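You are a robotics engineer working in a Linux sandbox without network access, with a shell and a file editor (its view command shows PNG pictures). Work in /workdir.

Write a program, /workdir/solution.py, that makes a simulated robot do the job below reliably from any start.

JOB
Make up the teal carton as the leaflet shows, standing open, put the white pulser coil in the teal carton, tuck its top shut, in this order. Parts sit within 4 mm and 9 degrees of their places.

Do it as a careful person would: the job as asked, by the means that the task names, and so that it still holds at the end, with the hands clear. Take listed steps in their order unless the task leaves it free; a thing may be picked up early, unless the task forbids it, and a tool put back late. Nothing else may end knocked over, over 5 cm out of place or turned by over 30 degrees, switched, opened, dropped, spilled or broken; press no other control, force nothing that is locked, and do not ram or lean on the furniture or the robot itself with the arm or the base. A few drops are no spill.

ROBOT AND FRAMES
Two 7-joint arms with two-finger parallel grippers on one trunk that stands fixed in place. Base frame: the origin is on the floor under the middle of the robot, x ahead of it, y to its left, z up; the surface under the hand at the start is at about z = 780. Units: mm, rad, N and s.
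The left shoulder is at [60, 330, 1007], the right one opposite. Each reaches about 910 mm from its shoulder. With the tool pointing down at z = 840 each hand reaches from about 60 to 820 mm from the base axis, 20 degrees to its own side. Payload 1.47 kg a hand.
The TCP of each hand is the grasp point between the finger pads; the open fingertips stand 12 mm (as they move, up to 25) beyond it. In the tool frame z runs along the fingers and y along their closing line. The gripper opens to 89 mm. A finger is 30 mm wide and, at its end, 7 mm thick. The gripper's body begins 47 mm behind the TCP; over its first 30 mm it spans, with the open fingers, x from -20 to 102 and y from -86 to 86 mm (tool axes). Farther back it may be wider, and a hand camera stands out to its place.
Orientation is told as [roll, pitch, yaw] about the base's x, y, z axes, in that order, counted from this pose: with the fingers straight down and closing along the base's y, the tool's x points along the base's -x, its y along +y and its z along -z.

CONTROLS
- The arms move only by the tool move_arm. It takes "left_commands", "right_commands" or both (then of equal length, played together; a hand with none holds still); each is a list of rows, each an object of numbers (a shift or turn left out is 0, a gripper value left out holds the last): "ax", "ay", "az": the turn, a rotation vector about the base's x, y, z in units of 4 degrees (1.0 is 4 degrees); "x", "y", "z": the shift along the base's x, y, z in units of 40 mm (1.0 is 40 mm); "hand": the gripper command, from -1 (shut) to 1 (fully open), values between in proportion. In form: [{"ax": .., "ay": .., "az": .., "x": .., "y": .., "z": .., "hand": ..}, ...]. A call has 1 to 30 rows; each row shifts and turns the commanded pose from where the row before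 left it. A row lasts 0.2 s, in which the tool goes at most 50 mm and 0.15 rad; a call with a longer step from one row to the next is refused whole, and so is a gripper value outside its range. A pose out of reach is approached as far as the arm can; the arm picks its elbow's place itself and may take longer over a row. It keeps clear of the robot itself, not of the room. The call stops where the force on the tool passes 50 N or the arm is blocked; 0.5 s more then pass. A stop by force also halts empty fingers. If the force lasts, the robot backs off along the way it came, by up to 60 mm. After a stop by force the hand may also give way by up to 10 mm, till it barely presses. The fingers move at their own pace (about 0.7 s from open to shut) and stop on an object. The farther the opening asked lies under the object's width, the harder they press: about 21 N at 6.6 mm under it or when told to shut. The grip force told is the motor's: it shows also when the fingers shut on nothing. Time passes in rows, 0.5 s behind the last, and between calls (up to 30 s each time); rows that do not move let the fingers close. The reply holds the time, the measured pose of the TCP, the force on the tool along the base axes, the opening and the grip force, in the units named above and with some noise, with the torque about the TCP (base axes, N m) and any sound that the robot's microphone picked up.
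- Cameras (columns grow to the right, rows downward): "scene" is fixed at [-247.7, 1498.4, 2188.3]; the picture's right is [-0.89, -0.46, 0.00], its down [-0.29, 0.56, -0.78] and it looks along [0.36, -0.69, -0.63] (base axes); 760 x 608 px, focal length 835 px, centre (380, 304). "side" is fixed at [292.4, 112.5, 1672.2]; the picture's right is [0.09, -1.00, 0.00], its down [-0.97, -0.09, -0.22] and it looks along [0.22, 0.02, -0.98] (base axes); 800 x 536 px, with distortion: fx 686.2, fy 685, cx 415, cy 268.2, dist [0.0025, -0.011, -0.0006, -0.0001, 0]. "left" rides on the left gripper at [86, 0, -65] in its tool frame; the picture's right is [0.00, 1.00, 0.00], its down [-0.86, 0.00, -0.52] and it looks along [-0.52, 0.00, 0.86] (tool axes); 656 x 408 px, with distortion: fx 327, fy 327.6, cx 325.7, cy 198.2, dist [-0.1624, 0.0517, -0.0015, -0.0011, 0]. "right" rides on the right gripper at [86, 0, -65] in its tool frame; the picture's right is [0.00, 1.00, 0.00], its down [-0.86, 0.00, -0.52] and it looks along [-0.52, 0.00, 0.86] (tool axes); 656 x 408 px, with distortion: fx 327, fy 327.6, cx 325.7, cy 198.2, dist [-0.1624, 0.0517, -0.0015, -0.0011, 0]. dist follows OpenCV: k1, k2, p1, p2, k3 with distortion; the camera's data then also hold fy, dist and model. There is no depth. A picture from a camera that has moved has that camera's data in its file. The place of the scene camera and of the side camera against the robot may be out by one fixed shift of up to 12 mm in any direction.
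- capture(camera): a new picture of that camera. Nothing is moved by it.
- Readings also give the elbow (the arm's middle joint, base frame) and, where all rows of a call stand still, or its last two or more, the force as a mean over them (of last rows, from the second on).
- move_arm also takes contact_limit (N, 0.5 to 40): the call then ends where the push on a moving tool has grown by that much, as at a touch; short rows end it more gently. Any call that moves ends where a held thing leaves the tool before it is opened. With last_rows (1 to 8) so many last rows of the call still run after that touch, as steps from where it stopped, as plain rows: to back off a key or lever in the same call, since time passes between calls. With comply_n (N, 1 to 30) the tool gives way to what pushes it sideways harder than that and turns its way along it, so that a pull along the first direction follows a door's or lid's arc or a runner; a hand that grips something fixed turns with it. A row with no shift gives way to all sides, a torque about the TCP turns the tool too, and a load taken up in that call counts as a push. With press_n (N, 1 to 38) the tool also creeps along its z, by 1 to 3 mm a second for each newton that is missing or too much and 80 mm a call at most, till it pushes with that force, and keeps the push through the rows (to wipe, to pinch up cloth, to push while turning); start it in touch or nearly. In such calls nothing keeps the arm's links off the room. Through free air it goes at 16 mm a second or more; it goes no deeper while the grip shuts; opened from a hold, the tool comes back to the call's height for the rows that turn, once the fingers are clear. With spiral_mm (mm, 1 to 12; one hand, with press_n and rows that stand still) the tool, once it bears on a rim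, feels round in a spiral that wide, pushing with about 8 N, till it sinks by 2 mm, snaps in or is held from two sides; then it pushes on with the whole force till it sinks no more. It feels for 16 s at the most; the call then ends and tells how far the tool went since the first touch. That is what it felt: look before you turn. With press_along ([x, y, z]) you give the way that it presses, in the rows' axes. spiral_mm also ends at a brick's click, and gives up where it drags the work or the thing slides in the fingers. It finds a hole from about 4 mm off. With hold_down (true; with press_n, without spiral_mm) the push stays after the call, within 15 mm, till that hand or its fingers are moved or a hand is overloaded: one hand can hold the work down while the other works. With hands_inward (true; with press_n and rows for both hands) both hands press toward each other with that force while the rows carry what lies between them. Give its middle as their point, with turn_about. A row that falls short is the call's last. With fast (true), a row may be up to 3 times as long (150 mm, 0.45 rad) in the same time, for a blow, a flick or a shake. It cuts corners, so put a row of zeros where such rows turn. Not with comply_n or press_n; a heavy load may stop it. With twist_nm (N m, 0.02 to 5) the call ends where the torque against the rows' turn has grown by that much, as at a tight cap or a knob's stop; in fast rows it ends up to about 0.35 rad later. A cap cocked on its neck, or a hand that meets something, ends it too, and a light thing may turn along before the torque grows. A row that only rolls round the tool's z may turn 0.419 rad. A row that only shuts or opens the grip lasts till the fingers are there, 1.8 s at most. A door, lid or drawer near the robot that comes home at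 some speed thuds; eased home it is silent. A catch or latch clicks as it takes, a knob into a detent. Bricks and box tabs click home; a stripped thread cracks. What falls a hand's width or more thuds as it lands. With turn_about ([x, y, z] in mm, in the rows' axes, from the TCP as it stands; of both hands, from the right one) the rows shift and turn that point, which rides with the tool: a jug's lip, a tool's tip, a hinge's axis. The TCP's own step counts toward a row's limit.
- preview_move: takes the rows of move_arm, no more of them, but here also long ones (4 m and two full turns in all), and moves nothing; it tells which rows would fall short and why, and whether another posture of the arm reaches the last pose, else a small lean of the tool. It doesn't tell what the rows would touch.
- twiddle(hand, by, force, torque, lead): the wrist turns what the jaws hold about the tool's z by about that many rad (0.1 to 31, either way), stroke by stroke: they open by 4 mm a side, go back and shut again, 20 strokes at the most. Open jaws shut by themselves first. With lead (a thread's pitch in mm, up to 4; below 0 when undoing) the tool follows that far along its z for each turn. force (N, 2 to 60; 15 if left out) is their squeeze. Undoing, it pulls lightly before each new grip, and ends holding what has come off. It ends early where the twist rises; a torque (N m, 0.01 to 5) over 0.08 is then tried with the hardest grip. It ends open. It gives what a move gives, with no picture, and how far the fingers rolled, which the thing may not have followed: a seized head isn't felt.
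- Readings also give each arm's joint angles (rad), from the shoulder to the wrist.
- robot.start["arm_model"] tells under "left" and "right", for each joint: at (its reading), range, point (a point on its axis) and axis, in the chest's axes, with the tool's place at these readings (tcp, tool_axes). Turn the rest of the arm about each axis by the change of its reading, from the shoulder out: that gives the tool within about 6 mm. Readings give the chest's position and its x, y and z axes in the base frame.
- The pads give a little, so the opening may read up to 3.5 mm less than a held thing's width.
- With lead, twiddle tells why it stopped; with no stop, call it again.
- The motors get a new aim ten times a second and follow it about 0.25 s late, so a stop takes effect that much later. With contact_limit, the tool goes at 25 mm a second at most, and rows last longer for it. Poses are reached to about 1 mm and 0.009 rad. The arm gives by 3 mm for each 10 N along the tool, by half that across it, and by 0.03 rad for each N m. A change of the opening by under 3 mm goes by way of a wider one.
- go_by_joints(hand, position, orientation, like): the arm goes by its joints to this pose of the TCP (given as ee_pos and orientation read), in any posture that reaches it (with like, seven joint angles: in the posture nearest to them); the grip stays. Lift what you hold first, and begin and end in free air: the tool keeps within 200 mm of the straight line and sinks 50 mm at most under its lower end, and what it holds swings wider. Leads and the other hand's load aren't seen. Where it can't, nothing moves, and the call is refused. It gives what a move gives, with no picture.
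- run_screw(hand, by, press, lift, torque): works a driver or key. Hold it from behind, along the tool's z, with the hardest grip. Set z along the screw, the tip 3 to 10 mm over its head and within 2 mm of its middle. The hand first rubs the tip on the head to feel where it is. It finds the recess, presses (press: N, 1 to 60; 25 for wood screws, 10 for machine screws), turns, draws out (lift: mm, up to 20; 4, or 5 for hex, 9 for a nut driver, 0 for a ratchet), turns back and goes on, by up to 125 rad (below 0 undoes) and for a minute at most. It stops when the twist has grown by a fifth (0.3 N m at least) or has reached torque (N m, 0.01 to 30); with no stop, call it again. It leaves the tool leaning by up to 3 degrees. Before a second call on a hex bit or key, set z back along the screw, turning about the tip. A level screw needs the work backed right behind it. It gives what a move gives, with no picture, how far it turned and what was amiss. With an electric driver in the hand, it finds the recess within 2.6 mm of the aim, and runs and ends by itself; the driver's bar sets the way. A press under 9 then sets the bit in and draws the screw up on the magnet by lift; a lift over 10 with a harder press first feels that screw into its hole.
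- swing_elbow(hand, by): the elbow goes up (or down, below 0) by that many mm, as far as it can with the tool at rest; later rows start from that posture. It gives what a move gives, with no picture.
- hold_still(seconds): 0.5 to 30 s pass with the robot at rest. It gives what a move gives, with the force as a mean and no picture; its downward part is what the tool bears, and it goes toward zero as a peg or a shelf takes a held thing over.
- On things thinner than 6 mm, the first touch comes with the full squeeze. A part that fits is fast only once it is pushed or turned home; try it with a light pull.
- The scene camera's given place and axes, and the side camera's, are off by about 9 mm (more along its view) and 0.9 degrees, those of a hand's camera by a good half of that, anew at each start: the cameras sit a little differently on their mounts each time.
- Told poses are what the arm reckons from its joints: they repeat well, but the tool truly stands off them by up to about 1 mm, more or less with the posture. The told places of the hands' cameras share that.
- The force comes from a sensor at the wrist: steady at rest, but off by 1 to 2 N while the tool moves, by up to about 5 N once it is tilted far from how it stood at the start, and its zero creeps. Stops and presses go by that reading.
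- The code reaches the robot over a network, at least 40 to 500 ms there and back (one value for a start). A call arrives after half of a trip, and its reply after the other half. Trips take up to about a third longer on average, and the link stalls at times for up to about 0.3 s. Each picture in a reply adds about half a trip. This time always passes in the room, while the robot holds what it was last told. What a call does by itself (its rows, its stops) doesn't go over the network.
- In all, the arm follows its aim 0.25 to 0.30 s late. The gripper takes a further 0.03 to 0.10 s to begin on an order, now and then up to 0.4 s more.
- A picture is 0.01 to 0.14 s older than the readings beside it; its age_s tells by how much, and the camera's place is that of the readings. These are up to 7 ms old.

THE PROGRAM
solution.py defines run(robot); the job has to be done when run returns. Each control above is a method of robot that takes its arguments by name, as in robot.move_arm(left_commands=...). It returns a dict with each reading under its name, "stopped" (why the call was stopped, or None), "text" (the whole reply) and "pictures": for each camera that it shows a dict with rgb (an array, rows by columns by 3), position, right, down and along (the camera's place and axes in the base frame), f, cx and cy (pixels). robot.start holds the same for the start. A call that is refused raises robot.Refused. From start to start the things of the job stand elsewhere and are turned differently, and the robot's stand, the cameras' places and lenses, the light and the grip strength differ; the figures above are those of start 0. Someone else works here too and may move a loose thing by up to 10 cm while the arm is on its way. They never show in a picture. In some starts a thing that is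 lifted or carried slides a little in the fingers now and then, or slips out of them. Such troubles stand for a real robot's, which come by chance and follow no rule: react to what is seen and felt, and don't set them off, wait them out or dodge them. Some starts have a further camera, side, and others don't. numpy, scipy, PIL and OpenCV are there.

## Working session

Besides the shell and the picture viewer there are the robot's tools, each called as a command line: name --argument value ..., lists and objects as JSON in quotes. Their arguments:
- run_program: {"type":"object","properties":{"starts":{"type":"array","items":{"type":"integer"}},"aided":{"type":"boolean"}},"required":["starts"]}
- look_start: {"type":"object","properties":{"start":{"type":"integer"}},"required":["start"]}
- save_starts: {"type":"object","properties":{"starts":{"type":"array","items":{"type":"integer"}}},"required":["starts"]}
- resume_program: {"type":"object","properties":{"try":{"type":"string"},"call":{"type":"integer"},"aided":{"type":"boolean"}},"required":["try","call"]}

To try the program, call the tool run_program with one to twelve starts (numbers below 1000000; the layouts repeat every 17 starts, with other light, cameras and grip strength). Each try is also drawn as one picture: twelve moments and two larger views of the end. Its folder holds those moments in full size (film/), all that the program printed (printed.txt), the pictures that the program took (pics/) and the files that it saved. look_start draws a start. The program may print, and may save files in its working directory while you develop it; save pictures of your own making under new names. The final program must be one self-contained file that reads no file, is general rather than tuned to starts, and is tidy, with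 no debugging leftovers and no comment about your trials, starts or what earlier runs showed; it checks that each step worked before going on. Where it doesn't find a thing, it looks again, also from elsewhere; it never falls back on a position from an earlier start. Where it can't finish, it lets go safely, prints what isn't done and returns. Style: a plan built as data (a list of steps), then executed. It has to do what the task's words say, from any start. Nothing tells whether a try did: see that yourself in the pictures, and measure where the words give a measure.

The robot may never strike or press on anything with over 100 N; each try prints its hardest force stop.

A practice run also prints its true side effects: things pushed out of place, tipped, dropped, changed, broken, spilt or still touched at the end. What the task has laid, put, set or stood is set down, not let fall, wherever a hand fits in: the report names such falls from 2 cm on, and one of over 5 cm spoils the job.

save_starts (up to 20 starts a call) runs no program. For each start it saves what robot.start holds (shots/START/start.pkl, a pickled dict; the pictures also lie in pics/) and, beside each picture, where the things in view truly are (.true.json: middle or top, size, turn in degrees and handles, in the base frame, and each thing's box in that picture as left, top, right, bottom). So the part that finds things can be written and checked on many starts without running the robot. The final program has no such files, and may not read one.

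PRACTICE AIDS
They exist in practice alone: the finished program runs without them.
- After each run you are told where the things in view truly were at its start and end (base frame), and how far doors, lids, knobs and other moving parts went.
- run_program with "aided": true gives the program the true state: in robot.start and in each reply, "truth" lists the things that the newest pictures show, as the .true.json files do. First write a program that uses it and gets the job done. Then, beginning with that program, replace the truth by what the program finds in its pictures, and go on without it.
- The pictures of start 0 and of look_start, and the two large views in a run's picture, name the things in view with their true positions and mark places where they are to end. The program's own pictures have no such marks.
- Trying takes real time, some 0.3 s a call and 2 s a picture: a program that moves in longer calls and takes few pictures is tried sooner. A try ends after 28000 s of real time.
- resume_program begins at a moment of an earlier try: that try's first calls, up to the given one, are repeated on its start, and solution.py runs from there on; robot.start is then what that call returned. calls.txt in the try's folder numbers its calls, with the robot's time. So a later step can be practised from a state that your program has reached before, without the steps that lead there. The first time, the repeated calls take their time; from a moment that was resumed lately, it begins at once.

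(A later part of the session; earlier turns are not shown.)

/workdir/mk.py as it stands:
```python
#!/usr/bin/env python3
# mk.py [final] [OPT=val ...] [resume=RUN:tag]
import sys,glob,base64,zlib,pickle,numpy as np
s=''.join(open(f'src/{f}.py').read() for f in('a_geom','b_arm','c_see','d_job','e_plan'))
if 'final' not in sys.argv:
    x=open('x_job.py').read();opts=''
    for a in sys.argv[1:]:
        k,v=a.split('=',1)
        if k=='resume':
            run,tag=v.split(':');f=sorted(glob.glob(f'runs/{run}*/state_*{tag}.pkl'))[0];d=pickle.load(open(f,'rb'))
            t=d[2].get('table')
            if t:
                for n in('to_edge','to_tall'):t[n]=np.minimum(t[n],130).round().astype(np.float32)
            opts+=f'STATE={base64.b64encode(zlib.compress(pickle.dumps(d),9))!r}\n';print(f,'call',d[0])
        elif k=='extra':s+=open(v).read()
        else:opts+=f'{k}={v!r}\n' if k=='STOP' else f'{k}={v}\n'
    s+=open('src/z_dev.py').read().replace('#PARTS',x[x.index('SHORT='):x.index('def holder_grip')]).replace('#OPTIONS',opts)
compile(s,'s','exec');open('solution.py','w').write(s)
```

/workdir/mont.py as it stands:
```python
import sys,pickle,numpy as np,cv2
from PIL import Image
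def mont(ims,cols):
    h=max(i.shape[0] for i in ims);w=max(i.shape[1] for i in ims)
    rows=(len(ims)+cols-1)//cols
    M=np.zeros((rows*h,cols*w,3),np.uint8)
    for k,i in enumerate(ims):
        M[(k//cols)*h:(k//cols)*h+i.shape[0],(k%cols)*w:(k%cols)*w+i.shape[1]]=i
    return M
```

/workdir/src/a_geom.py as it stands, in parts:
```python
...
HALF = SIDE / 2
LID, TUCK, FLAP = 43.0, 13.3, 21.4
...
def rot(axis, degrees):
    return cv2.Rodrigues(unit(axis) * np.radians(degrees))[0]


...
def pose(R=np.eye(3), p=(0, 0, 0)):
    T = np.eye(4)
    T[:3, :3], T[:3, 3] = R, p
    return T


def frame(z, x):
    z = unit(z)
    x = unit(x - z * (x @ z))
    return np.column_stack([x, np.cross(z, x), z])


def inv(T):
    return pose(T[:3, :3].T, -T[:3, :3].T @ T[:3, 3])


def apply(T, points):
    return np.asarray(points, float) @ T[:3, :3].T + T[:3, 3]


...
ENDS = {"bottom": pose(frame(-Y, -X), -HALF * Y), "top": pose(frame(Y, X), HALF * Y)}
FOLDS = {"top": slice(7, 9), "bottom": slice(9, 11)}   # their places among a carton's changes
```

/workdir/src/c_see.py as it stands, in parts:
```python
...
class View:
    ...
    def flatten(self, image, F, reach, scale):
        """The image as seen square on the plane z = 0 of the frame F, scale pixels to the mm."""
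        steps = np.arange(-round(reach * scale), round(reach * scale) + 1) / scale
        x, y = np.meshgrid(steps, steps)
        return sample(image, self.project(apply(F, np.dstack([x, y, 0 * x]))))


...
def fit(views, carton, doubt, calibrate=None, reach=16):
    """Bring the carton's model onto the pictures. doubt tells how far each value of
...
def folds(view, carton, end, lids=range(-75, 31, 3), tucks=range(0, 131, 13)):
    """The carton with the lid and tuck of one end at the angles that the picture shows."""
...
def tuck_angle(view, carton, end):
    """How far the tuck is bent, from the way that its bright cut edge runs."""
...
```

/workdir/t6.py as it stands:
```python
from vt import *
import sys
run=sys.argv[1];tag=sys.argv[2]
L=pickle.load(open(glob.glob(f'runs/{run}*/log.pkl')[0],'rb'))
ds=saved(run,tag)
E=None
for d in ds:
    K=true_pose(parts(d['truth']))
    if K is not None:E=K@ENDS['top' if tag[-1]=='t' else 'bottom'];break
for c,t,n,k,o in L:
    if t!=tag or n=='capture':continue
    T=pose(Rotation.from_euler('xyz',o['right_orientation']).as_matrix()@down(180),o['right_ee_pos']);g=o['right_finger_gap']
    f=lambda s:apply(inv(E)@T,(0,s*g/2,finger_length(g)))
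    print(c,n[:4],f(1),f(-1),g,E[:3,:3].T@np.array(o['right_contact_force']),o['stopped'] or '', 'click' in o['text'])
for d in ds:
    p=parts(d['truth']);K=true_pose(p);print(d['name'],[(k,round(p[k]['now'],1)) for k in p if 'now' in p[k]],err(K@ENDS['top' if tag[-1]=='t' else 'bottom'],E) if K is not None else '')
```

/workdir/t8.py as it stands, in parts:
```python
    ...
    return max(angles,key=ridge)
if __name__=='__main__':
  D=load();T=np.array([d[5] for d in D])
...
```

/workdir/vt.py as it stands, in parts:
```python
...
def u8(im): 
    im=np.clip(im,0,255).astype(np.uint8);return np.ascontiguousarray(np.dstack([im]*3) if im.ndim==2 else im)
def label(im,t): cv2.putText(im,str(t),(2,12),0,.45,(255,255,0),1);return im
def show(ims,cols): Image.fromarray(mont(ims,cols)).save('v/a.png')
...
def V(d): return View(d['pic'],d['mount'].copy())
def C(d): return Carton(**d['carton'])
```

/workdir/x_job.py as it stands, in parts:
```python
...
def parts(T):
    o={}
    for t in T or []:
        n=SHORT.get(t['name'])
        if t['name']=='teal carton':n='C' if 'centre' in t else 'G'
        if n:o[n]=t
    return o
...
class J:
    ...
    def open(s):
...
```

resume_program --try "050_start9" --call 170 --aided true

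```text
start 9: the program ran to its end; ended at 388 s after 60 calls; force stops 0; side effects: none; picture: runs/052_start9/film.png
truly, at the start (base frame, mm): white pulser coil middle [530.0, 56.0, 790.0], turned 94.0 degrees; teal carton top [571.0, 212.0, 819.0], turned 171.0 degrees; back box flap middle [565.0, -194.0, 915.0], turned to -18.0 degrees (shut 90.0, open -18.0); top tuck middle [542.0, 311.0, 802.0], turned to 0.0 degrees (shut 90.0, open 0.0); top lid middle [538.0, 283.0, 802.0], turned to 0.0 degrees (shut 90.0, open 0.0); carton panel middle [531.0, 239.0, 802.0], turned to 6.0 degrees (shut 0.0, open 90.0); side panel middle [531.0, 239.0, 799.0], turned to 6.0 degrees (shut 0.0, open 90.0); top far-side dust flap middle [578.0, 265.0, 800.0], turned to 0.0 degrees (shut 90.0, open 0.0); carton panel middle [574.0, 233.0, 800.0], turned to 6.0 degrees (shut 0.0, open 90.0); bottom label-side dust flap middle [524.0, 208.0, 799.0], turned to -0.0 degrees (shut 90.0, open 0.0); left box flap middle [456.0, -280.0, 912.0], turned to -18.0 degrees (shut 90.0, open -18.0); sealed carton middle [495.0, -233.0, 850.0], turned 0.0 degrees; blank rest middle [555.0, 236.0, 789.0], turned -99.0 degrees; sealed carton middle [542.0, -233.0, 850.0], turned 0.0 degrees; bottom far-side dust flap middle [570.0, 200.0, 799.0], turned to 0.0 degrees (shut 90.0, open 0.0); bottom lid middle [567.0, 189.0, 796.0], turned to -0.0 degrees (shut 90.0, open 0.0)
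truly, at the end (base frame, mm): teal carton middle [452.0, 143.0, 803.0], turned -68.0 degrees; white pulser coil middle [474.0, 150.0, 792.0], turned 112.0 degrees; teal carton top [473.0, 151.0, 783.0], turned -68.0 degrees; top far-side dust flap middle [470.0, 162.0, 825.0], turned to 89.3 degrees (shut 90.0, open 0.0); top lid middle [473.0, 152.0, 826.0], turned to 90.0 degrees (shut 90.0, open 0.0); carton panel middle [465.0, 172.0, 803.0], turned to 90.7 degrees (shut 0.0, open 90.0); top label-side dust flap middle [476.0, 141.0, 823.0], turned to 100.0 degrees (shut 90.0, open 0.0); top tuck middle [454.0, 144.0, 819.0], turned to 100.8 degrees (shut 90.0, open 0.0); carton panel middle [494.0, 160.0, 803.0], turned to 90.7 degrees (shut 0.0, open 90.0); side panel middle [481.0, 131.0, 803.0], turned to 90.7 degrees (shut 0.0, open 90.0); blank rest middle [556.0, 235.0, 789.0], turned -99.0 degrees; bottom label-side dust flap middle [478.0, 142.0, 781.0], turned to 89.4 degrees (shut 90.0, open 0.0); carton leaflet middle [744.0, 62.0, 913.0], turned -92.0 degrees; back box flap middle [565.0, -194.0, 915.0], turned to -18.0 degrees (shut 90.0, open -18.0); sealed carton middle [495.0, -233.0, 850.0], turned 0.0 degrees; sealed carton middle [542.0, -233.0, 850.0], turned 0.0 degrees
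truly, parts that move: back box flap turns from 90 (shut) to -18 (open) degrees: -18 at the start, -18 to -18 on the way, -18 at the end; top tuck turns from 90 (shut) to 0 (open) degrees: 0 at the start, 0 to 112.8 on the way, 100.8 at the end; top lid turns from 90 (shut) to 0 (open) degrees: 0 at the start, -73 to 90 on the way, 90 at the end; carton panel turns from 0 (shut) to 90 (open) degrees: 6 at the start, 6 to 6 on the way, 6 at the end; side panel turns from 0 (shut) to 90 (open) degrees: 6 at the start, 6 to 90.8 on the way, 90.7 at the end; top far-side dust flap turns from 90 (shut) to 0 (open) degrees: 0 at the start, 0 to 93.1 on the way, 89.3 at the end; carton panel turns from 0 (shut) to 90 (open) degrees: 6 at the start, 6 to 6 on the way, 6 at the end; bottom label-side dust flap turns from 90 (shut) to 0 (open) degrees: -0 at the start, -0 to 89.4 on the way, 89.4 at the end
170 tuckt: 96(95) 100(99) 108(109) q0.64 [0 0 0 1 0 0] 109(109) q0.63 [0 0 0 1 0 0] 110(109) q0.61 [ 0  0 -1  1  0  0] 112(113) lid38
tuck the top shut: the tuck has not found the slot
201 tuckt: 98(96) 97(96) 96(96) 102(101) lid91c 90/101/89/100
The coil is in the carton, and the carton is shut.
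calls 230 t 388
```

```bash
cd /workdir && ./mk.py
```

```text
(no output)
```

run_program --starts '[7,5,2,0,3]' --aided true

```text
start 7: the program ran to its end; ended at 266 s after 161 calls; force stops 0; side effects: none; picture: runs/053_start7/film.png
truly, at the start (base frame, mm): white pulser coil middle [592.0, -78.0, 790.0], turned 136.0 degrees; teal carton top [508.0, 138.0, 819.0], turned -113.0 degrees; top tuck middle [406.0, 133.0, 802.0], turned to 0.0 degrees (shut 90.0, open 0.0); top far-side dust flap middle [459.0, 157.0, 800.0], turned to 0.0 degrees (shut 90.0, open 0.0); top lid middle [431.0, 123.0, 802.0], turned to 0.0 degrees (shut 90.0, open 0.0); carton panel middle [489.0, 146.0, 800.0], turned to 6.0 degrees (shut 0.0, open 90.0); carton panel middle [472.0, 105.0, 802.0], turned to 6.0 degrees (shut 0.0, open 90.0); bottom far-side dust flap middle [519.0, 134.0, 799.0], turned to 0.0 degrees (shut 90.0, open 0.0); blank rest middle [482.0, 128.0, 789.0], turned -23.0 degrees; bottom lid middle [530.0, 129.0, 796.0], turned to -0.0 degrees (shut 90.0, open 0.0); bottom label-side dust flap middle [502.0, 92.0, 799.0], turned to -0.0 degrees (shut 90.0, open 0.0); bottom tuck middle [556.0, 118.0, 796.0], turned to -0.0 degrees (shut 90.0, open 0.0); carton leaflet middle [753.0, 154.0, 913.0], turned -47.0 degrees; back box flap middle [784.0, -127.0, 915.0], turned to -18.0 degrees (shut 90.0, open -18.0)
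truly, at the end (base frame, mm): teal carton middle [542.0, 62.0, 803.0], turned -76.0 degrees; white pulser coil middle [565.0, 65.0, 792.0], turned 104.0 degrees; teal carton top [564.0, 68.0, 783.0], turned -76.0 degrees; top far-side dust flap middle [560.0, 90.0, 836.0], turned to 0.0 degrees (shut 90.0, open 0.0); top tuck middle [623.0, 82.0, 850.0], turned to 75.1 degrees (shut 90.0, open 0.0); top label-side dust flap middle [568.0, 46.0, 836.0], turned to -0.0 degrees (shut 90.0, open 0.0); top lid middle [605.0, 78.0, 835.0], turned to -65.4 degrees (shut 90.0, open 0.0); carton panel middle [559.0, 89.0, 803.0], turned to 89.9 degrees (shut 0.0, open 90.0); carton panel middle [586.0, 73.0, 803.0], turned to 89.9 degrees (shut 0.0, open 90.0); side panel middle [569.0, 46.0, 803.0], turned to 89.9 degrees (shut 0.0, open 90.0); bottom tuck middle [583.0, 72.0, 787.0], turned to 100.4 degrees (shut 90.0, open 0.0); bottom far-side dust flap middle [560.0, 78.0, 781.0], turned to 89.3 degrees (shut 90.0, open 0.0); bottom lid middle [564.0, 68.0, 780.0], turned to 90.0 degrees (shut 90.0, open 0.0); bottom label-side dust flap middle [568.0, 57.0, 781.0], turned to 89.6 degrees (shut 90.0, open 0.0); blank rest middle [482.0, 128.0, 789.0], turned -23.0 degrees; carton leaflet middle [753.0, 154.0, 913.0], turned -47.0 degrees
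truly, parts that move: top tuck turns from 90 (shut) to 0 (open) degrees: 0 at the start, 0 to 75.1 on the way, 75.1 at the end; top far-side dust flap turns from 90 (shut) to 0 (open) degrees: 0 at the start, 0 to 0 on the way, 0 at the end; top lid turns from 90 (shut) to 0 (open) degrees: 0 at the start, -95 to 0.2 on the way, -65.4 at the end; carton panel turns from 0 (shut) to 90 (open) degrees: 6 at the start, 6 to 6 on the way, 6 at the end; carton panel turns from 0 (shut) to 90 (open) degrees: 6 at the start, 6 to 6 on the way, 6 at the end; bottom far-side dust flap turns from 90 (shut) to 0 (open) degrees: 0 at the start, 0 to 92.6 on the way, 89.3 at the end; bottom lid turns from 90 (shut) to 0 (open) degrees: -0 at the start, -62.5 to 90 on the way, 90 at the end; bottom label-side dust flap turns from 90 (shut) to 0 (open) degrees: -0 at the start, -0 to 97.4 on the way, 89.6 at the end
2 survey: spot [563.  68.] 14 mount [-0.7  2.5 -0.1] coil err [0. 0.]
73 creaseb: saw -34/78 true -35/83
89 tuckb: 87(86) 94(95) 100(100) lid90c 90/100/89/97
121 creaset: saw -32/72 true -32/75
144 pick_coil: coil err [-0.7 -0.2]
put the coil in: the coil is not seen in the carton
Not done: put the coil in, steady the carton, fold the top dust flaps, tuck the top shut, let go
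calls 161 t 266

start 5: the program ran to its end; ended at 278 s after 156 calls; force stops 0; side effects: none; picture: runs/053_start5/film.png
truly, at the start (base frame, mm): white pulser coil middle [491.0, 32.0, 790.0], turned 44.0 degrees; teal carton top [547.0, 83.0, 819.0], turned -178.0 degrees; back box flap middle [565.0, -294.0, 915.0], turned to -18.0 degrees (shut 90.0, open -18.0); bottom tuck middle [548.0, 32.0, 796.0], turned to -0.0 degrees (shut 90.0, open 0.0); sealed carton middle [495.0, -333.0, 850.0], turned 0.0 degrees; left box flap middle [456.0, -380.0, 912.0], turned to -18.0 degrees (shut 90.0, open -18.0); bottom label-side dust flap middle [502.0, 70.0, 799.0], turned to -0.0 degrees (shut 90.0, open 0.0); sealed carton middle [542.0, -333.0, 850.0], turned 0.0 degrees; bottom lid middle [547.0, 59.0, 796.0], turned to -0.0 degrees (shut 90.0, open 0.0); bottom far-side dust flap middle [548.0, 72.0, 799.0], turned to 0.0 degrees (shut 90.0, open 0.0); carton panel middle [502.0, 103.0, 802.0], turned to 6.0 degrees (shut 0.0, open 90.0); top tuck middle [500.0, 175.0, 802.0], turned to 0.0 degrees (shut 90.0, open 0.0); sealed carton middle [588.0, -333.0, 850.0], turned 0.0 degrees; top lid middle [501.0, 147.0, 802.0], turned to 0.0 degrees (shut 90.0, open 0.0); carton panel middle [546.0, 104.0, 800.0], turned to 6.0 degrees (shut 0.0, open 90.0); sealed carton middle [495.0, -380.0, 850.0], turned 0.0 degrees
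truly, at the end (base frame, mm): teal carton middle [547.0, -88.0, 803.0], turned -91.0 degrees; white pulser coil middle [570.0, -90.0, 792.0], turned -85.0 degrees; teal carton top [569.0, -88.0, 783.0], turned -91.0 degrees; top far-side dust flap middle [571.0, -66.0, 836.0], turned to 0.0 degrees (shut 90.0, open 0.0); top tuck middle [629.0, -89.0, 850.0], turned to 79.8 degrees (shut 90.0, open 0.0); top label-side dust flap middle [568.0, -110.0, 836.0], turned to -0.0 degrees (shut 90.0, open 0.0); top lid middle [612.0, -88.0, 835.0], turned to -65.5 degrees (shut 90.0, open 0.0); carton panel middle [570.0, -66.0, 803.0], turned to 90.2 degrees (shut 0.0, open 90.0); carton panel middle [592.0, -88.0, 803.0], turned to 90.2 degrees (shut 0.0, open 90.0); side panel middle [569.0, -110.0, 803.0], turned to 90.2 degrees (shut 0.0, open 90.0); bottom tuck middle [589.0, -88.0, 787.0], turned to 103.2 degrees (shut 90.0, open 0.0); bottom far-side dust flap middle [568.0, -77.0, 781.0], turned to 89.3 degrees (shut 90.0, open 0.0); bottom lid middle [570.0, -88.0, 780.0], turned to 90.0 degrees (shut 90.0, open 0.0); bottom label-side dust flap middle [570.0, -99.0, 781.0], turned to 89.4 degrees (shut 90.0, open 0.0); carton leaflet middle [742.0, -26.0, 913.0], turned -88.0 degrees; blank rest middle [527.0, 103.0, 789.0], turned -88.0 degrees
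truly, parts that move: back box flap turns from 90 (shut) to -18 (open) degrees: -18 at the start, -18 to -18 on the way, -18 at the end; bottom tuck turns from 90 (shut) to 0 (open) degrees: -0 at the start, -0 to 103.2 on the way, 103.2 at the end; left box flap turns from 90 (shut) to -18 (open) degrees: -18 at the start, -18 to -18 on the way, -18 at the end; bottom label-side dust flap turns from 90 (shut) to 0 (open) degrees: -0 at the start, -0 to 90.2 on the way, 89.4 at the end; bottom lid turns from 90 (shut) to 0 (open) degrees: -0 at the start, -58.8 to 90 on the way, 90 at the end; bottom far-side dust flap turns from 90 (shut) to 0 (open) degrees: 0 at the start, 0 to 90 on the way, 89.3 at the end; carton panel turns from 0 (shut) to 90 (open) degrees: 6 at the start, 6 to 6 on the way, 6 at the end; top tuck turns from 90 (shut) to 0 (open) degrees: 0 at the start, 0 to 81.3 on the way, 79.8 at the end
2 survey: spot [569. -88.] -2 mount [  2.7  -0.6 -10. ] coil err [1.3 0. ]
66 creaseb: saw -30/72 true -30/75
82 tuckb: 91(89) 94(94) 97(97) q0.62 [ 0 -1  0  0  0 -1] 103(103) lid90c 90/103/89/90
116 creaset: saw -34/79 true -33/80
139 pick_coil: coil err [ 1.1 -0.7]
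put the coil in: the coil is not seen in the carton
Not done: put the coil in, steady the carton, fold the top dust flaps, tuck the top shut, let go
calls 156 t 278

start 2: the program ran to its end; ended at 313 s after 191 calls; force stops 0; side effects: none; picture: runs/053_start2/film.png
truly, at the start (base frame, mm): white pulser coil middle [539.0, -125.0, 790.0], turned 17.0 degrees; teal carton top [524.0, 102.0, 819.0], turned 158.0 degrees; top lid middle [508.0, 179.0, 802.0], turned to 0.0 degrees (shut 90.0, open 0.0); top tuck middle [518.0, 204.0, 802.0], turned to 0.0 degrees (shut 90.0, open 0.0); carton panel middle [491.0, 137.0, 802.0], turned to 6.0 degrees (shut 0.0, open 90.0); side panel middle [491.0, 137.0, 799.0], turned to 6.0 degrees (shut 0.0, open 90.0); bottom label-side dust flap middle [478.0, 108.0, 799.0], turned to -0.0 degrees (shut 90.0, open 0.0); top far-side dust flap middle [543.0, 151.0, 800.0], turned to 0.0 degrees (shut 90.0, open 0.0); back box flap middle [565.0, -244.0, 915.0], turned to -18.0 degrees (shut 90.0, open -18.0); carton panel middle [532.0, 121.0, 800.0], turned to 6.0 degrees (shut 0.0, open 90.0); blank rest middle [514.0, 128.0, 789.0], turned -112.0 degrees; left box flap middle [456.0, -330.0, 912.0], turned to -18.0 degrees (shut 90.0, open -18.0); bottom far-side dust flap middle [521.0, 91.0, 799.0], turned to 0.0 degrees (shut 90.0, open 0.0); bottom lid middle [515.0, 80.0, 796.0], turned to -0.0 degrees (shut 90.0, open 0.0); bottom tuck middle [505.0, 54.0, 796.0], turned to -0.0 degrees (shut 90.0, open 0.0); sealed carton middle [495.0, -283.0, 850.0], turned 0.0 degrees
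truly, at the end (base frame, mm): teal carton middle [457.0, 33.0, 803.0], turned -77.0 degrees; white pulser coil middle [479.0, 36.0, 792.0], turned -86.0 degrees; teal carton top [479.0, 38.0, 783.0], turned -77.0 degrees; top far-side dust flap middle [475.0, 60.0, 836.0], turned to 0.0 degrees (shut 90.0, open 0.0); top label-side dust flap middle [483.0, 16.0, 836.0], turned to -0.0 degrees (shut 90.0, open 0.0); top lid middle [522.0, 48.0, 827.0], turned to -85.1 degrees (shut 90.0, open 0.0); top tuck middle [544.0, 53.0, 836.0], turned to 69.7 degrees (shut 90.0, open 0.0); carton panel middle [474.0, 60.0, 803.0], turned to 89.7 degrees (shut 0.0, open 90.0); carton panel middle [501.0, 43.0, 803.0], turned to 89.7 degrees (shut 0.0, open 90.0); side panel middle [484.0, 16.0, 803.0], turned to 89.7 degrees (shut 0.0, open 90.0); bottom tuck middle [499.0, 43.0, 787.0], turned to 98.7 degrees (shut 90.0, open 0.0); bottom far-side dust flap middle [475.0, 49.0, 781.0], turned to 89.3 degrees (shut 90.0, open 0.0); bottom lid middle [479.0, 38.0, 780.0], turned to 90.0 degrees (shut 90.0, open 0.0); bottom label-side dust flap middle [483.0, 27.0, 781.0], turned to 89.6 degrees (shut 90.0, open 0.0); blank rest middle [515.0, 128.0, 789.0], turned -112.0 degrees; carton leaflet middle [735.0, -29.0, 913.0], turned -90.0 degrees
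truly, parts that move: top lid turns from 90 (shut) to 0 (open) degrees: 0 at the start, -89 to 0.2 on the way, -85.1 at the end; top tuck turns from 90 (shut) to 0 (open) degrees: 0 at the start, 0 to 69.7 on the way, 69.7 at the end; carton panel turns from 0 (shut) to 90 (open) degrees: 6 at the start, 6 to 6 on the way, 6 at the end; side panel turns from 0 (shut) to 90 (open) degrees: 6 at the start, 6 to 131.5 on the way, 89.7 at the end; bottom label-side dust flap turns from 90 (shut) to 0 (open) degrees: -0 at the start, -0 to 98 on the way, 89.6 at the end; top far-side dust flap turns from 90 (shut) to 0 (open) degrees: 0 at the start, 0 to 0 on the way, 0 at the end; back box flap turns from 90 (shut) to -18 (open) degrees: -18 at the start, -18 to -18 on the way, -18 at the end; carton panel turns from 0 (shut) to 90 (open) degrees: 6 at the start, 6 to 6 on the way, 6 at the end
2 survey: spot [479.  38.] 14 mount [-0.7 -1.5  1.5] coil err [ 0.7 -0.3]
53 square: q0.99 [0 3 0 0 0 0] q0.95 [ 0  3  1 -1  0  0]
66 creaseb: saw -36/87 true -36/90
82 tuckb: 94(90) 96(92) 97(99) q0.60 [ 1  1  0 -1  0  0] 98(99) q0.61 [ 1  1  0 -1  0  0] 94(99) q0.63 [ 0  1  0 -1  0  0] 90(105) q0.59 [ 1  1  0 -1  0  0] 86(114) q0.61 [ 1  1  0 -1  1  0] 90(130) q0.55 [ 1  1 -1 -1  1  0] 88(130) q0.99 [ 0  3  1 -1  0  0]
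tuck the bottom shut: the tuck has not found the slot
115 tuckb: 99(96) 98(96) 98(96) 99(96) 102(99) lid90c 90/99/89/98
151 creaset: saw -32/68 true -31/70
174 pick_coil: coil err [ 0.6 -0. ]
put the coil in: the coil is not seen in the carton
Not done: put the coil in, steady the carton, fold the top dust flaps, tuck the top shut, let go
calls 191 t 312

start 0: the program ran to its end; ended at 455 s after 271 calls; force stops 0; side effects: teal carton is still touched; teal carton  back is still touched; picture: runs/053_start0/film.png
truly, at the start (base frame, mm): white pulser coil middle [490.0, 47.0, 790.0], turned -53.0 degrees; teal carton top [603.0, 192.0, 819.0], turned -167.0 degrees; back box flap middle [565.0, -144.0, 915.0], turned to -18.0 degrees (shut 90.0, open -18.0); left box flap middle [456.0, -230.0, 912.0], turned to -18.0 degrees (shut 90.0, open -18.0); sealed carton middle [495.0, -183.0, 850.0], turned 0.0 degrees; sealed carton middle [542.0, -183.0, 850.0], turned 0.0 degrees; sealed carton middle [495.0, -230.0, 850.0], turned 0.0 degrees; sealed carton middle [588.0, -183.0, 850.0], turned 0.0 degrees; top tuck middle [540.0, 272.0, 802.0], turned to 0.0 degrees (shut 90.0, open 0.0); sealed carton middle [542.0, -230.0, 850.0], turned 0.0 degrees; top lid middle [546.0, 245.0, 802.0], turned to 0.0 degrees (shut 90.0, open 0.0); carton panel middle [556.0, 202.0, 802.0], turned to 6.0 degrees (shut 0.0, open 90.0); sealed carton middle [588.0, -230.0, 850.0], turned 0.0 degrees; sealed carton middle [635.0, -183.0, 850.0], turned 0.0 degrees; side panel middle [556.0, 202.0, 799.0], turned to 6.0 degrees (shut 0.0, open 90.0); sealed carton middle [495.0, -276.0, 850.0], turned 0.0 degrees
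truly, at the end (base frame, mm): teal carton middle [450.0, 140.0, 803.0], turned -77.0 degrees; white pulser coil middle [474.0, 146.0, 792.0], turned -80.0 degrees; teal carton top [472.0, 145.0, 783.0], turned -77.0 degrees; carton panel middle [467.0, 166.0, 803.0], turned to 89.9 degrees (shut 0.0, open 90.0); top far-side dust flap middle [470.0, 156.0, 825.0], turned to 89.3 degrees (shut 90.0, open 0.0); top lid middle [471.0, 145.0, 826.0], turned to 90.0 degrees (shut 90.0, open 0.0); bottom far-side dust flap middle [468.0, 155.0, 781.0], turned to 89.3 degrees (shut 90.0, open 0.0); top tuck middle [452.0, 140.0, 819.0], turned to 101.1 degrees (shut 90.0, open 0.0); carton panel middle [493.0, 149.0, 803.0], turned to 89.8 degrees (shut 0.0, open 90.0); bottom lid middle [472.0, 145.0, 780.0], turned to 90.0 degrees (shut 90.0, open 0.0); bottom tuck middle [492.0, 149.0, 787.0], turned to 97.6 degrees (shut 90.0, open 0.0); top label-side dust flap middle [473.0, 133.0, 823.0], turned to 100.0 degrees (shut 90.0, open 0.0); bottom label-side dust flap middle [475.0, 134.0, 781.0], turned to 89.3 degrees (shut 90.0, open 0.0); side panel middle [476.0, 123.0, 803.0], turned to 89.9 degrees (shut 0.0, open 90.0); blank rest middle [580.0, 208.0, 789.0], turned -77.0 degrees; carton leaflet middle [743.0, 130.0, 913.0], turned -89.0 degrees
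truly, parts that move: back box flap turns from 90 (shut) to -18 (open) degrees: -18 at the start, -18 to -18 on the way, -18 at the end; left box flap turns from 90 (shut) to -18 (open) degrees: -18 at the start, -18 to -18 on the way, -18 at the end; top tuck turns from 90 (shut) to 0 (open) degrees: 0 at the start, 0 to 101.2 on the way, 101.1 at the end; top lid turns from 90 (shut) to 0 (open) degrees: 0 at the start, -88.5 to 90 on the way, 90 at the end; carton panel turns from 0 (shut) to 90 (open) degrees: 6 at the start, 6 to 6 on the way, 6 at the end; side panel turns from 0 (shut) to 90 (open) degrees: 6 at the start, 6 to 90.8 on the way, 89.9 at the end; right box flap turns from 90 (shut) to -18 (open) degrees: -18 at the start, -18 to -18 on the way, -18 at the end; front box flap turns from 90 (shut) to -18 (open) degrees: -18 at the start, -18 to -18 on the way, -18 at the end
2 survey: spot [473. 146.] 14 mount [-3.4 -1.2 -6.4] coil err [ 0.3 -0.7]
44 lift_tube: q0.64 [  5  -1   1   0 -11   0]
52 square: q0.99 [-1  2  1  0  0  0] q0.97 [-1  2  1  0  0  0]
65 creaseb: saw -30/76 true -30/80
81 tuckb: q0.63 [-1  1  0 -1  0  0] 83(80) q0.65 [-1  1  0 -1  0  0] 90(87) q0.65 [-1  1  0 -1  0  0] 94(90) q0.56 [-1  1  0 -1  0  0] 92(93) q0.55 [-1  1  0 -1  0  0] 88(100) q0.54 [-1  1  0 -1  0  0] 83(110) q0.54 [-1  1  0 -1  1  0] 78(130) q0.54 [-1  1  0 -1  0  0] 76(130) q0.54 [-1  1  0 -1  0  1] 74(130)
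tuck the bottom shut: the tuck has not found the slot
114 tuckb: 90(88) 98(96) 98(96) 98(96) 98(98) 94(102) 90(108) 90(114) 93(130)
tuck the bottom shut: the tuck has not found the slot
147 tuckb: 90(88) 96(94) 96(95) 104(97) lid88c 90/98/89/100
181 creaset: saw -31/73 true -30/77
204 pick_coil: coil err [-1.1 -0.4]
212 put_coil: in K [  0.6 -11.5  -0.2] -3.0 0 seen [ 1.4 -1.3] -85/77/0/-12 90/98/89/90
230 push_flaps: q1.00 [ 1 -3  1  2  0  0]
241 tuckt: 102(101) short [460. 143. 851.] -78 [-5.  3.  2.] [ 0.6  0.6  0.4  1.6 -0.3  1.   2.4]
tuck the top shut: the right arm stopped: it fell short
252 tuckt: short [503. 153. 897.] -78 [ 5. -3. -2.] [ 0.6  0.9  0.4  1.  -0.2  1.4  2.3]
tuck the top shut: the right arm stopped: it fell short
254 tuckt: q0.76 [ 1 -2  0  1  0  0] q0.77 [ 0 -2  0  1  0  0] 60(101) q0.68 [ 1 -3  0  1  0  0] 124(101) q0.96 [ 1 -2  1  1  0  0]
tuck the top shut: the tuck has not found the slot
Not done: tuck the top shut, let go
calls 271 t 455

start 3: the program ran to its end; ended at 284 s after 187 calls; force stops 0; side effects: none; picture: runs/053_start3/film.png
truly, at the start (base frame, mm): white pulser coil middle [549.0, -71.0, 790.0], turned -19.0 degrees; teal carton top [588.0, 74.0, 819.0], turned -153.0 degrees; back box flap middle [565.0, -244.0, 915.0], turned to -18.0 degrees (shut 90.0, open -18.0); left box flap middle [456.0, -330.0, 912.0], turned to -18.0 degrees (shut 90.0, open -18.0); top tuck middle [507.0, 137.0, 802.0], turned to 0.0 degrees (shut 90.0, open 0.0); top lid middle [520.0, 113.0, 802.0], turned to 0.0 degrees (shut 90.0, open 0.0); sealed carton middle [495.0, -283.0, 850.0], turned 0.0 degrees; carton panel middle [540.0, 73.0, 802.0], turned to 6.0 degrees (shut 0.0, open 90.0); side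 panel middle [540.0, 73.0, 799.0], turned to 6.0 degrees (shut 0.0, open 90.0); top far-side dust flap middle [563.0, 121.0, 800.0], turned to 0.0 degrees (shut 90.0, open 0.0); sealed carton middle [542.0, -283.0, 850.0], turned 0.0 degrees; bottom label-side dust flap middle [553.0, 43.0, 799.0], turned to -0.0 degrees (shut 90.0, open 0.0); carton panel middle [579.0, 93.0, 800.0], turned to 6.0 degrees (shut 0.0, open 90.0); sealed carton middle [495.0, -330.0, 850.0], turned 0.0 degrees; blank rest middle [562.0, 84.0, 789.0], turned -63.0 degrees; bottom far-side dust flap middle [594.0, 64.0, 799.0], turned to 0.0 degrees (shut 90.0, open 0.0)
truly, at the end (base frame, mm): teal carton middle [458.0, 150.0, 803.0], turned -77.0 degrees; white pulser coil middle [480.0, 154.0, 792.0], turned -80.0 degrees; teal carton top [480.0, 155.0, 783.0], turned -77.0 degrees; top far-side dust flap middle [476.0, 178.0, 836.0], turned to 0.0 degrees (shut 90.0, open 0.0); top tuck middle [538.0, 169.0, 853.0], turned to 59.7 degrees (shut 90.0, open 0.0); top lid middle [520.0, 165.0, 836.0], turned to -61.9 degrees (shut 90.0, open 0.0); top label-side dust flap middle [483.0, 134.0, 836.0], turned to -0.0 degrees (shut 90.0, open 0.0); carton panel middle [474.0, 177.0, 803.0], turned to 90.3 degrees (shut 0.0, open 90.0); carton panel middle [501.0, 161.0, 803.0], turned to 90.3 degrees (shut 0.0, open 90.0); side panel middle [485.0, 134.0, 803.0], turned to 90.3 degrees (shut 0.0, open 90.0); bottom tuck middle [499.0, 160.0, 787.0], turned to 99.8 degrees (shut 90.0, open 0.0); bottom far-side dust flap middle [476.0, 166.0, 781.0], turned to 89.3 degrees (shut 90.0, open 0.0); bottom lid middle [480.0, 156.0, 780.0], turned to 90.0 degrees (shut 90.0, open 0.0);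 bottom label-side dust flap middle [483.0, 145.0, 781.0], turned to 89.6 degrees (shut 90.0, open 0.0); blank rest middle [562.0, 84.0, 789.0], turned -63.0 degrees; carton leaflet middle [744.0, 32.0, 913.0], turned -91.0 degrees
truly, parts that move: back box flap turns from 90 (shut) to -18 (open) degrees: -18 at the start, -18 to -18 on the way, -18 at the end; left box flap turns from 90 (shut) to -18 (open) degrees: -18 at the start, -18 to -18 on the way, -18 at the end; top tuck turns from 90 (shut) to 0 (open) degrees: 0 at the start, 0 to 71.4 on the way, 59.7 at the end; top lid turns from 90 (shut) to 0 (open) degrees: 0 at the start, -91.2 to 0.2 on the way, -61.9 at the end; carton panel turns from 0 (shut) to 90 (open) degrees: 6 at the start, 6 to 6 on the way, 6 at the end; side panel turns from 0 (shut) to 90 (open) degrees: 6 at the start, 6 to 131.9 on the way, 90.3 at the end; top far-side dust flap turns from 90 (shut) to 0 (open) degrees: 0 at the start, 0 to 0 on the way, 0 at the end; bottom label-side dust flap turns from 90 (shut) to 0 (open) degrees: -0 at the start, -0 to 96.5 on the way, 89.6 at the end
2 survey: spot [479. 158.] 14 mount [ 0.1  1.3 -7.1] coil err [0.  1.3]
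45 lift_tube: q0.55 [  3   0   0   1 -10   1]
66 creaseb: saw -32/79 true -32/82
82 tuckb: q0.62 [ 0  0  1 -1  0  0] 97(94) q0.60 [ 0  0  0 -1  0  0] 96(94) q0.62 [ 0 -1  0 -1  0  0] 96(94) q0.62 [ 0 -1  0  0  0  0] 96(95) q0.60 [ 0 -1  0  0 -1  0] 104(97) lid43
tuck the bottom shut: the tuck has not found the slot
111 tuckb: 96(94) 98(94) 96(94) q0.62 [ 0  0  0 -1  0  0] 100(98) q0.62 [ 0 -1  0 -1  0 -1] 102(100) lid90c 90/100/89/96
147 creaset: saw -27/57 true -27/60
170 pick_coil: coil err [-0.6  1.5]
put the coil in: the coil is not seen in the carton
Not done: put the coil in, steady the carton, fold the top dust flaps, tuck the top shut, let go
calls 187 t 284
```

```bash
cd /workdir && cat > t7.py <<'EOF'
from vt import *
def load(pat='0[4-9]*'):
    out=[]
    for f in sorted(glob.glob(f'runs/{pat}/d_*_tuck?.pkl')):
        d=pickle.load(open(f,'rb'))
        if 'mount' not in d or not d.get('truth'):continue
        end='top' if f[-5]=='t' else 'bottom';p=parts(d['truth']);k=end[0].upper()
        if k+'L' not in p or k+'T' not in p or not 52<p[k+'L']['now']<76 or d['gaps'][1]>30:continue
        v=V(d);c=C(d);doubt=np.r_[1.5,1,1,1,1,1,2,0,0,0,0];doubt[FOLDS[end]]=5,15
        c,q=fit([v],replace(c,**{end:(61,np.clip(p[k+'T']['now'],70,100),80)}),doubt,reach=10)
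        out.append((f[5:-10].replace('start','').replace('/d',''),v,c,end,p[k+'L']['now'],p[k+'T']['now'],d['gaps'][1]))
    return out
if __name__=='__main__':
    ims=[]
    for f,v,c,end,L,T,g in load('053_start0')[:16]+load('053_start2')[:8]:
        E=c.K@ENDS[end];F=E@pose(frame(-Y,X),(17,20.8,14))
        im=u8(v.flatten(v.rgb*1.5,F,12,8)[::-1]).copy()
        q=apply(inv(F)@E@pose(rot(Y,getattr(c,end)[0]),(-HALF,20.8,.5)),LID*Z);cv2.circle(im,(int((q[0]+12)*8),int((12-q[1])*8)),3,(255,0,0),-1)
        ims.append(label(im,f"{L}/{T} {getattr(c,end)[0]:.0f}/{getattr(c,end)[1]:.0f} {tuck_angle(v,c,end):.0f}"))
    show(ims,8)
EOF
python3 t7.py
```

```text
(no output)
```

View /workdir/v/a.png

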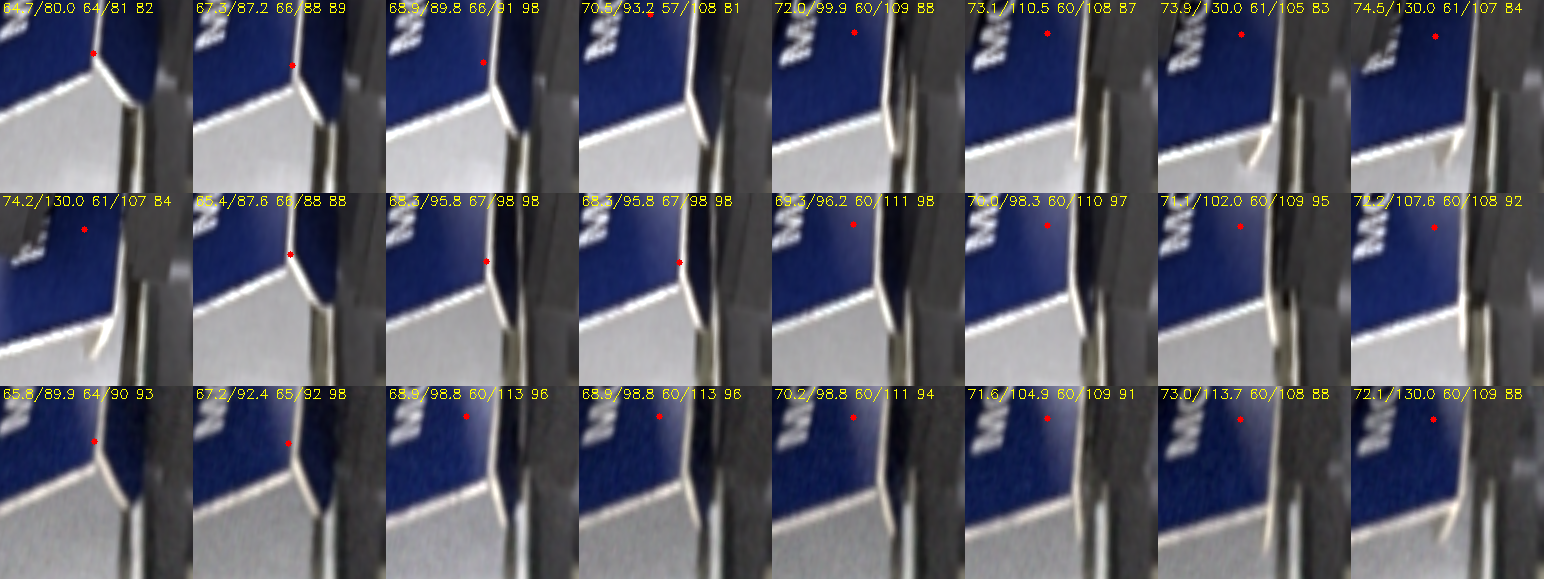

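```bash
cd /workdir && python3 t6.py 053_start0 tuckb | head -22 | cut -c1-110; python3 t6.py 053_start0 tuckt | head -14 | cut -c1-110; grep -n "^24[6-9]\|^25[0-3]" runs/053_start0/calls.txt | cut -c1-200
```

```text
82 move [12.2 -1.7 62.3] [-73.1  -0.3  56.8] 85.5 [-0.   0.3 -0.1]  False
83 move [12.7 -1.8 62.3] [-72.6  -0.6  56.8] 85.5 [ 0.2 -0.  -0.3]  False
84 move [13.2 -1.9  2.3] [-72.1  -0.4  -3.2] 85.5 [ 0.2 -0.   0.2]  False
85 move [16.3 -1.7  1.9] [-25.1  -1.2  10.8] 42.4 [ 0.2 -0.   0.2]  False
86 move [15.6 -1.   1.2] [-13.7  -0.7   9.3] 30.4 [-0.1 -0.2  0.4]  False
87 move [35.3 -1.7  7.4] [ 1.7 -1.3  9.4] 33.6 [ 0.3 -0.2 -0.4]  False
89 move [25.4 -1.3  4.2] [-2.9 -1.1  9.6] 28.8 [ 0.2 -0.  -0.1]  False
91 move [23.8 -1.3  4.4] [-1.4 -1.1  9.2] 25.6 [ 0.3 -0.1 -0. ]  False
93 move [22.8 -1.3  4.5] [-0.5 -1.1  9. ] 23.7 [ 0.2 -0.1 -0.1]  False
95 move [21.8 -1.3  4.7] [ 0.6 -1.1  8.7] 21.6 [ 0.2 -0.  -0.1]  False
97 move [20.4 -1.3  4.9] [ 1.9 -1.1  8.4] 18.8 [ 0.3 -0.4 -0.2]  False
99 move [19.4 -1.3  5.1] [ 2.9 -1.1  8.2] 16.8 [ 0.4 -0.2 -0.1]  False
101 move [19.4 -0.8  4.6] [ 2.5 -0.6  7.8] 17.2 [ 0.  -0.2 -0.2]  False
103 move [18.3 -1.1  6.4] [ 6.  -1.   8.7] 12.5 [2.6 0.2 1.5]  False
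105 move [17.8 -1.   6.3] [ 6.  -1.   8.5] 12.0 [ 3.3 -0.3  2.2]  False
107 move [17.4 -1.3  7.5] [ 6.8 -1.2  9.5] 10.8 [3.  0.4 3.1]  False
108 move [40.8 -0.7  1.6] [33.7 -0.7  1.6] 7.1 [ 0.3 -0.2 -0.4]  False
109 move [-51.   -1.3  17.8] [-57.9  -1.3  19.6] 7.1 [ 0.3  0.  -0.2]  False
110 hold [-50.9  -1.3  17.6] [-57.8  -1.3  19.4] 7.1 [ 0.2 -0.3 -0.1]  False
111 move [-27.4  -1.7  63.4] [-34.5  -1.7  64. ] 7.1 [-0.3  0.2 -0.1]  False
112 move [ 6.1 13.9 79.7] [-1.  13.9 79.7] 7.1 [ 0.2 -0.   0.3]  False
114 move [  4.7  14.3 138.7] [ -2.4  14.4 138.8] 7.1 [-0.3  0.1 -0.2]  False
242 move [14.9 -2.2 61.7] [-70.5  -1.6  56.4] 85.5 [ 0.  -0.4  0.2]  False
243 move [15.1 -2.4 61.9] [-70.2  -1.8  56.6] 85.5 [ 0.2 -0.1  0.1]  False
244 move [14.5 -0.9  1.9] [-70.8  -0.3  -3.4] 85.5 [ 0.2 -0.1  0.2]  False
245 move [16.  -0.5  3.6] [-25.1  -0.6  12.6] 42.0 [-0.8  2.2  3.7]  False
246 move [15.4 -0.3  1.5] [-14.   -0.3   9.4] 30.4 [-1.6  3.4  2.3]  False
247 move [37.1 -2.3  7.3] [ 3.5 -2.6  9.5] 33.6 [ 3.3 -0.1  1.3]  False
249 move [24.7 -0.5  4.9] [-3.7 -0.7  9.9] 28.8 [ 1.8 -0.5  0.5]  False
251 move [30.7 -3.2  2.5] [ 2.  -3.5  4.3] 28.8 [8.6 0.8 3.2]  True
252 move [27.5  0.4 61.4] [-1.3  0.6 62.7] 28.8 [-0.  -0.1 -0.1]  False
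253 move [ 9.9  3.1 61.3] [-76.1   5.5  53.9] 86.4 [0.  0.  0.4]  False
254 move [ 10.    3.2 121. ] [-76.    5.5 113.8] 86.4 [-0.  -0.2  0. ]  False
255 move [13.7 -0.9 62.2] [-72.5  -0.7  56.4] 86.4 [ 0.  -0.4 -0.1]  False
256 move [13.2 -0.8 62.2] [-73.   -0.4  56.4] 86.4 [-0.  -0.1  0.1]  False
257 move [13.3  0.   3. ] [-72.9   0.4  -2.8] 86.4 [-0.  -0.2  0.1]  False
246:246 407.9 s move_arm
247:247 410.3 s move_arm
248:248 410.4 s capture
249:249 413.0 s move_arm
250:250 413.2 s capture
251:251 415.9 s move_arm
252:252 418.2 s move_arm
253:253 419.7 s move_armException ignored on flushing sys.stdout:
BrokenPipeError: [Errno 32] Broken pipe
```

```bash
cd /workdir && cat > t8.py <<'EOF'
from vt import *
R=[]
for f in sorted(glob.glob('runs/0[4-9]*/d_*_tuck?.pkl')):
    d=pickle.load(open(f,'rb'))
    if 'mount' not in d or not d.get('truth'):continue
    end='top' if f[-5]=='t' else 'bottom';p=parts(d['truth']);k=end[0].upper()
    if k+'L' not in p or k+'T' not in p or not 52<p[k+'L']['now']<76 or d['gaps'][1]>30:continue
    v=V(d);c=C(d);doubt=np.r_[1.5,1,1,1,1,1,2,0,0,0,0];doubt[FOLDS[end]]=3,15
    c=folds(v,replace(c,**{end:(61,95,80)}),end,range(52,80,2),(85,100))
    c,q=fit([v],c,doubt,reach=5)
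    a=tuck_angle(v,c,end);L,T=p[k+'L']['now'],p[k+'T']['now']
    R.append((L,T,getattr(c,end)[0]-L,a-T,getattr(c,end)[1]-T,q,end=='top'))
R=np.array(sorted(R,key=lambda r:r[1]))
for i in range(0,len(R),3):print(*[f'{"t" if r[6] else "b"} {r[0]:.0f}/{r[1]:.0f}: {r[2]:+.1f} {r[3]:+.1f} ({r[4]:+.0f}) |' for r in R[i:i+3]])
EOF
python3 t8.py
```

```text
b 65/80: +0.0 +1.0 (+1) | b 66/85: +11.5 +22.7 (+3) | t 65/85: +0.2 -0.4 (+4) |
t 64/86: +1.1 -4.0 (+2) | b 63/86: +0.7 +1.0 (+0) | t 58/86: +0.1 +1.1 (+2) |
b 67/87: +0.9 -0.2 (+1) | b 65/88: -1.2 +3.4 (-0) | b 66/88: -1.6 +2.2 (-0) |
b 66/89: -0.1 +1.9 (+1) | b 69/90: -0.6 +2.2 (+2) | b 66/90: +0.8 -1.9 (+1) |
t 66/91: +0.5 -1.0 (+4) | b 67/92: +1.0 -1.9 (+1) | b 70/93: +2.1 -4.2 (+5) |
b 67/94: +1.2 -3.1 (+1) | b 61/94: -0.6 +2.0 (-1) | b 62/94: -0.6 +3.0 (+0) |
b 63/94: -0.7 +2.4 (-1) | b 64/94: -0.9 +1.9 (+0) | b 65/94: +1.0 -0.1 (+0) |
b 63/94: -0.8 +1.4 (+1) | b 65/94: +0.3 -0.2 (-1) | t 59/95: +0.4 +1.4 (-0) |
b 68/95: +0.8 -0.6 (+2) | b 65/95: +0.8 -0.4 (-2) | b 66/95: +1.1 -0.2 (+1) |
b 68/96: +1.9 -3.8 (+2) | b 68/96: -0.6 +0.7 (+3) | t 60/96: +0.1 +2.4 (+1) |
t 61/96: +0.5 +0.9 (+0) | t 62/96: +0.3 -1.1 (+1) | b 69/96: +1.7 -2.2 (+1) |
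b 63/96: -0.8 +1.7 (-2) | b 63/96: -0.9 +1.2 (-1) | b 64/96: -0.9 +2.2 (-0) |
b 64/96: -1.0 +1.7 (-1) | b 65/97: +0.4 -0.3 (-0) | b 69/97: +1.4 -1.4 (+2) |
b 67/97: +1.2 -1.5 (-1) | b 64/98: -0.9 +1.4 (+1) | b 70/98: +7.8 +10.7 (-1) |
t 62/98: +0.2 +0.1 (-0) | t 62/98: +0.1 +0.6 (-0) | b 66/99: -2.0 +3.3 (-1) |
b 69/99: +2.3 -0.8 (+1) | b 69/99: +1.7 -1.3 (+1) | b 70/99: +2.3 -1.3 (-3) |
t 62/99: +0.6 -0.3 (+0) | b 65/100: +0.1 +0.7 (+3) | b 72/100: +6.1 +10.6 (-15) |
b 66/100: +0.6 +0.1 (+2) | t 64/101: +0.2 -0.3 (+1) | t 62/101: +0.3 +0.8 (-1) |
b 58/102: +0.1 +0.8 (-0) | b 71/102: +6.9 +8.5 (-2) | b 66/103: +0.9 +0.3 (-16) |
b 76/105: -19.3 -44.8 (-6) | b 72/105: +6.5 -16.9 (-20) | t 63/106: +0.3 +0.6 (-16) |
t 72/106: -0.1 +0.6 (-17) | b 72/108: +4.1 -3.6 (-8) | t 64/109: +0.6 -0.2 (+2) |
t 66/109: +0.6 -1.2 (-24) | t 66/109: +0.4 +0.2 (-4) | b 61/109: +1.2 +0.6 (+4) |
t 65/110: +0.6 +0.0 (-17) | b 73/110: +5.0 -6.5 (-26) | t 66/113: +0.5 -0.3 (-28) |
b 73/114: +4.8 -26.2 (-14) | b 73/114: +5.1 -25.7 (-27) | b 74/130: +4.0 -23.5 (-45) |
b 74/130: +3.4 -22.0 (-42) | b 74/130: +2.9 -22.0 (-45) | b 71/130: +6.7 -41.5 (-30) |
b 72/130: +6.0 -43.0 (-45) | b 72/130: +6.7 -24.5 (-44) |
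```

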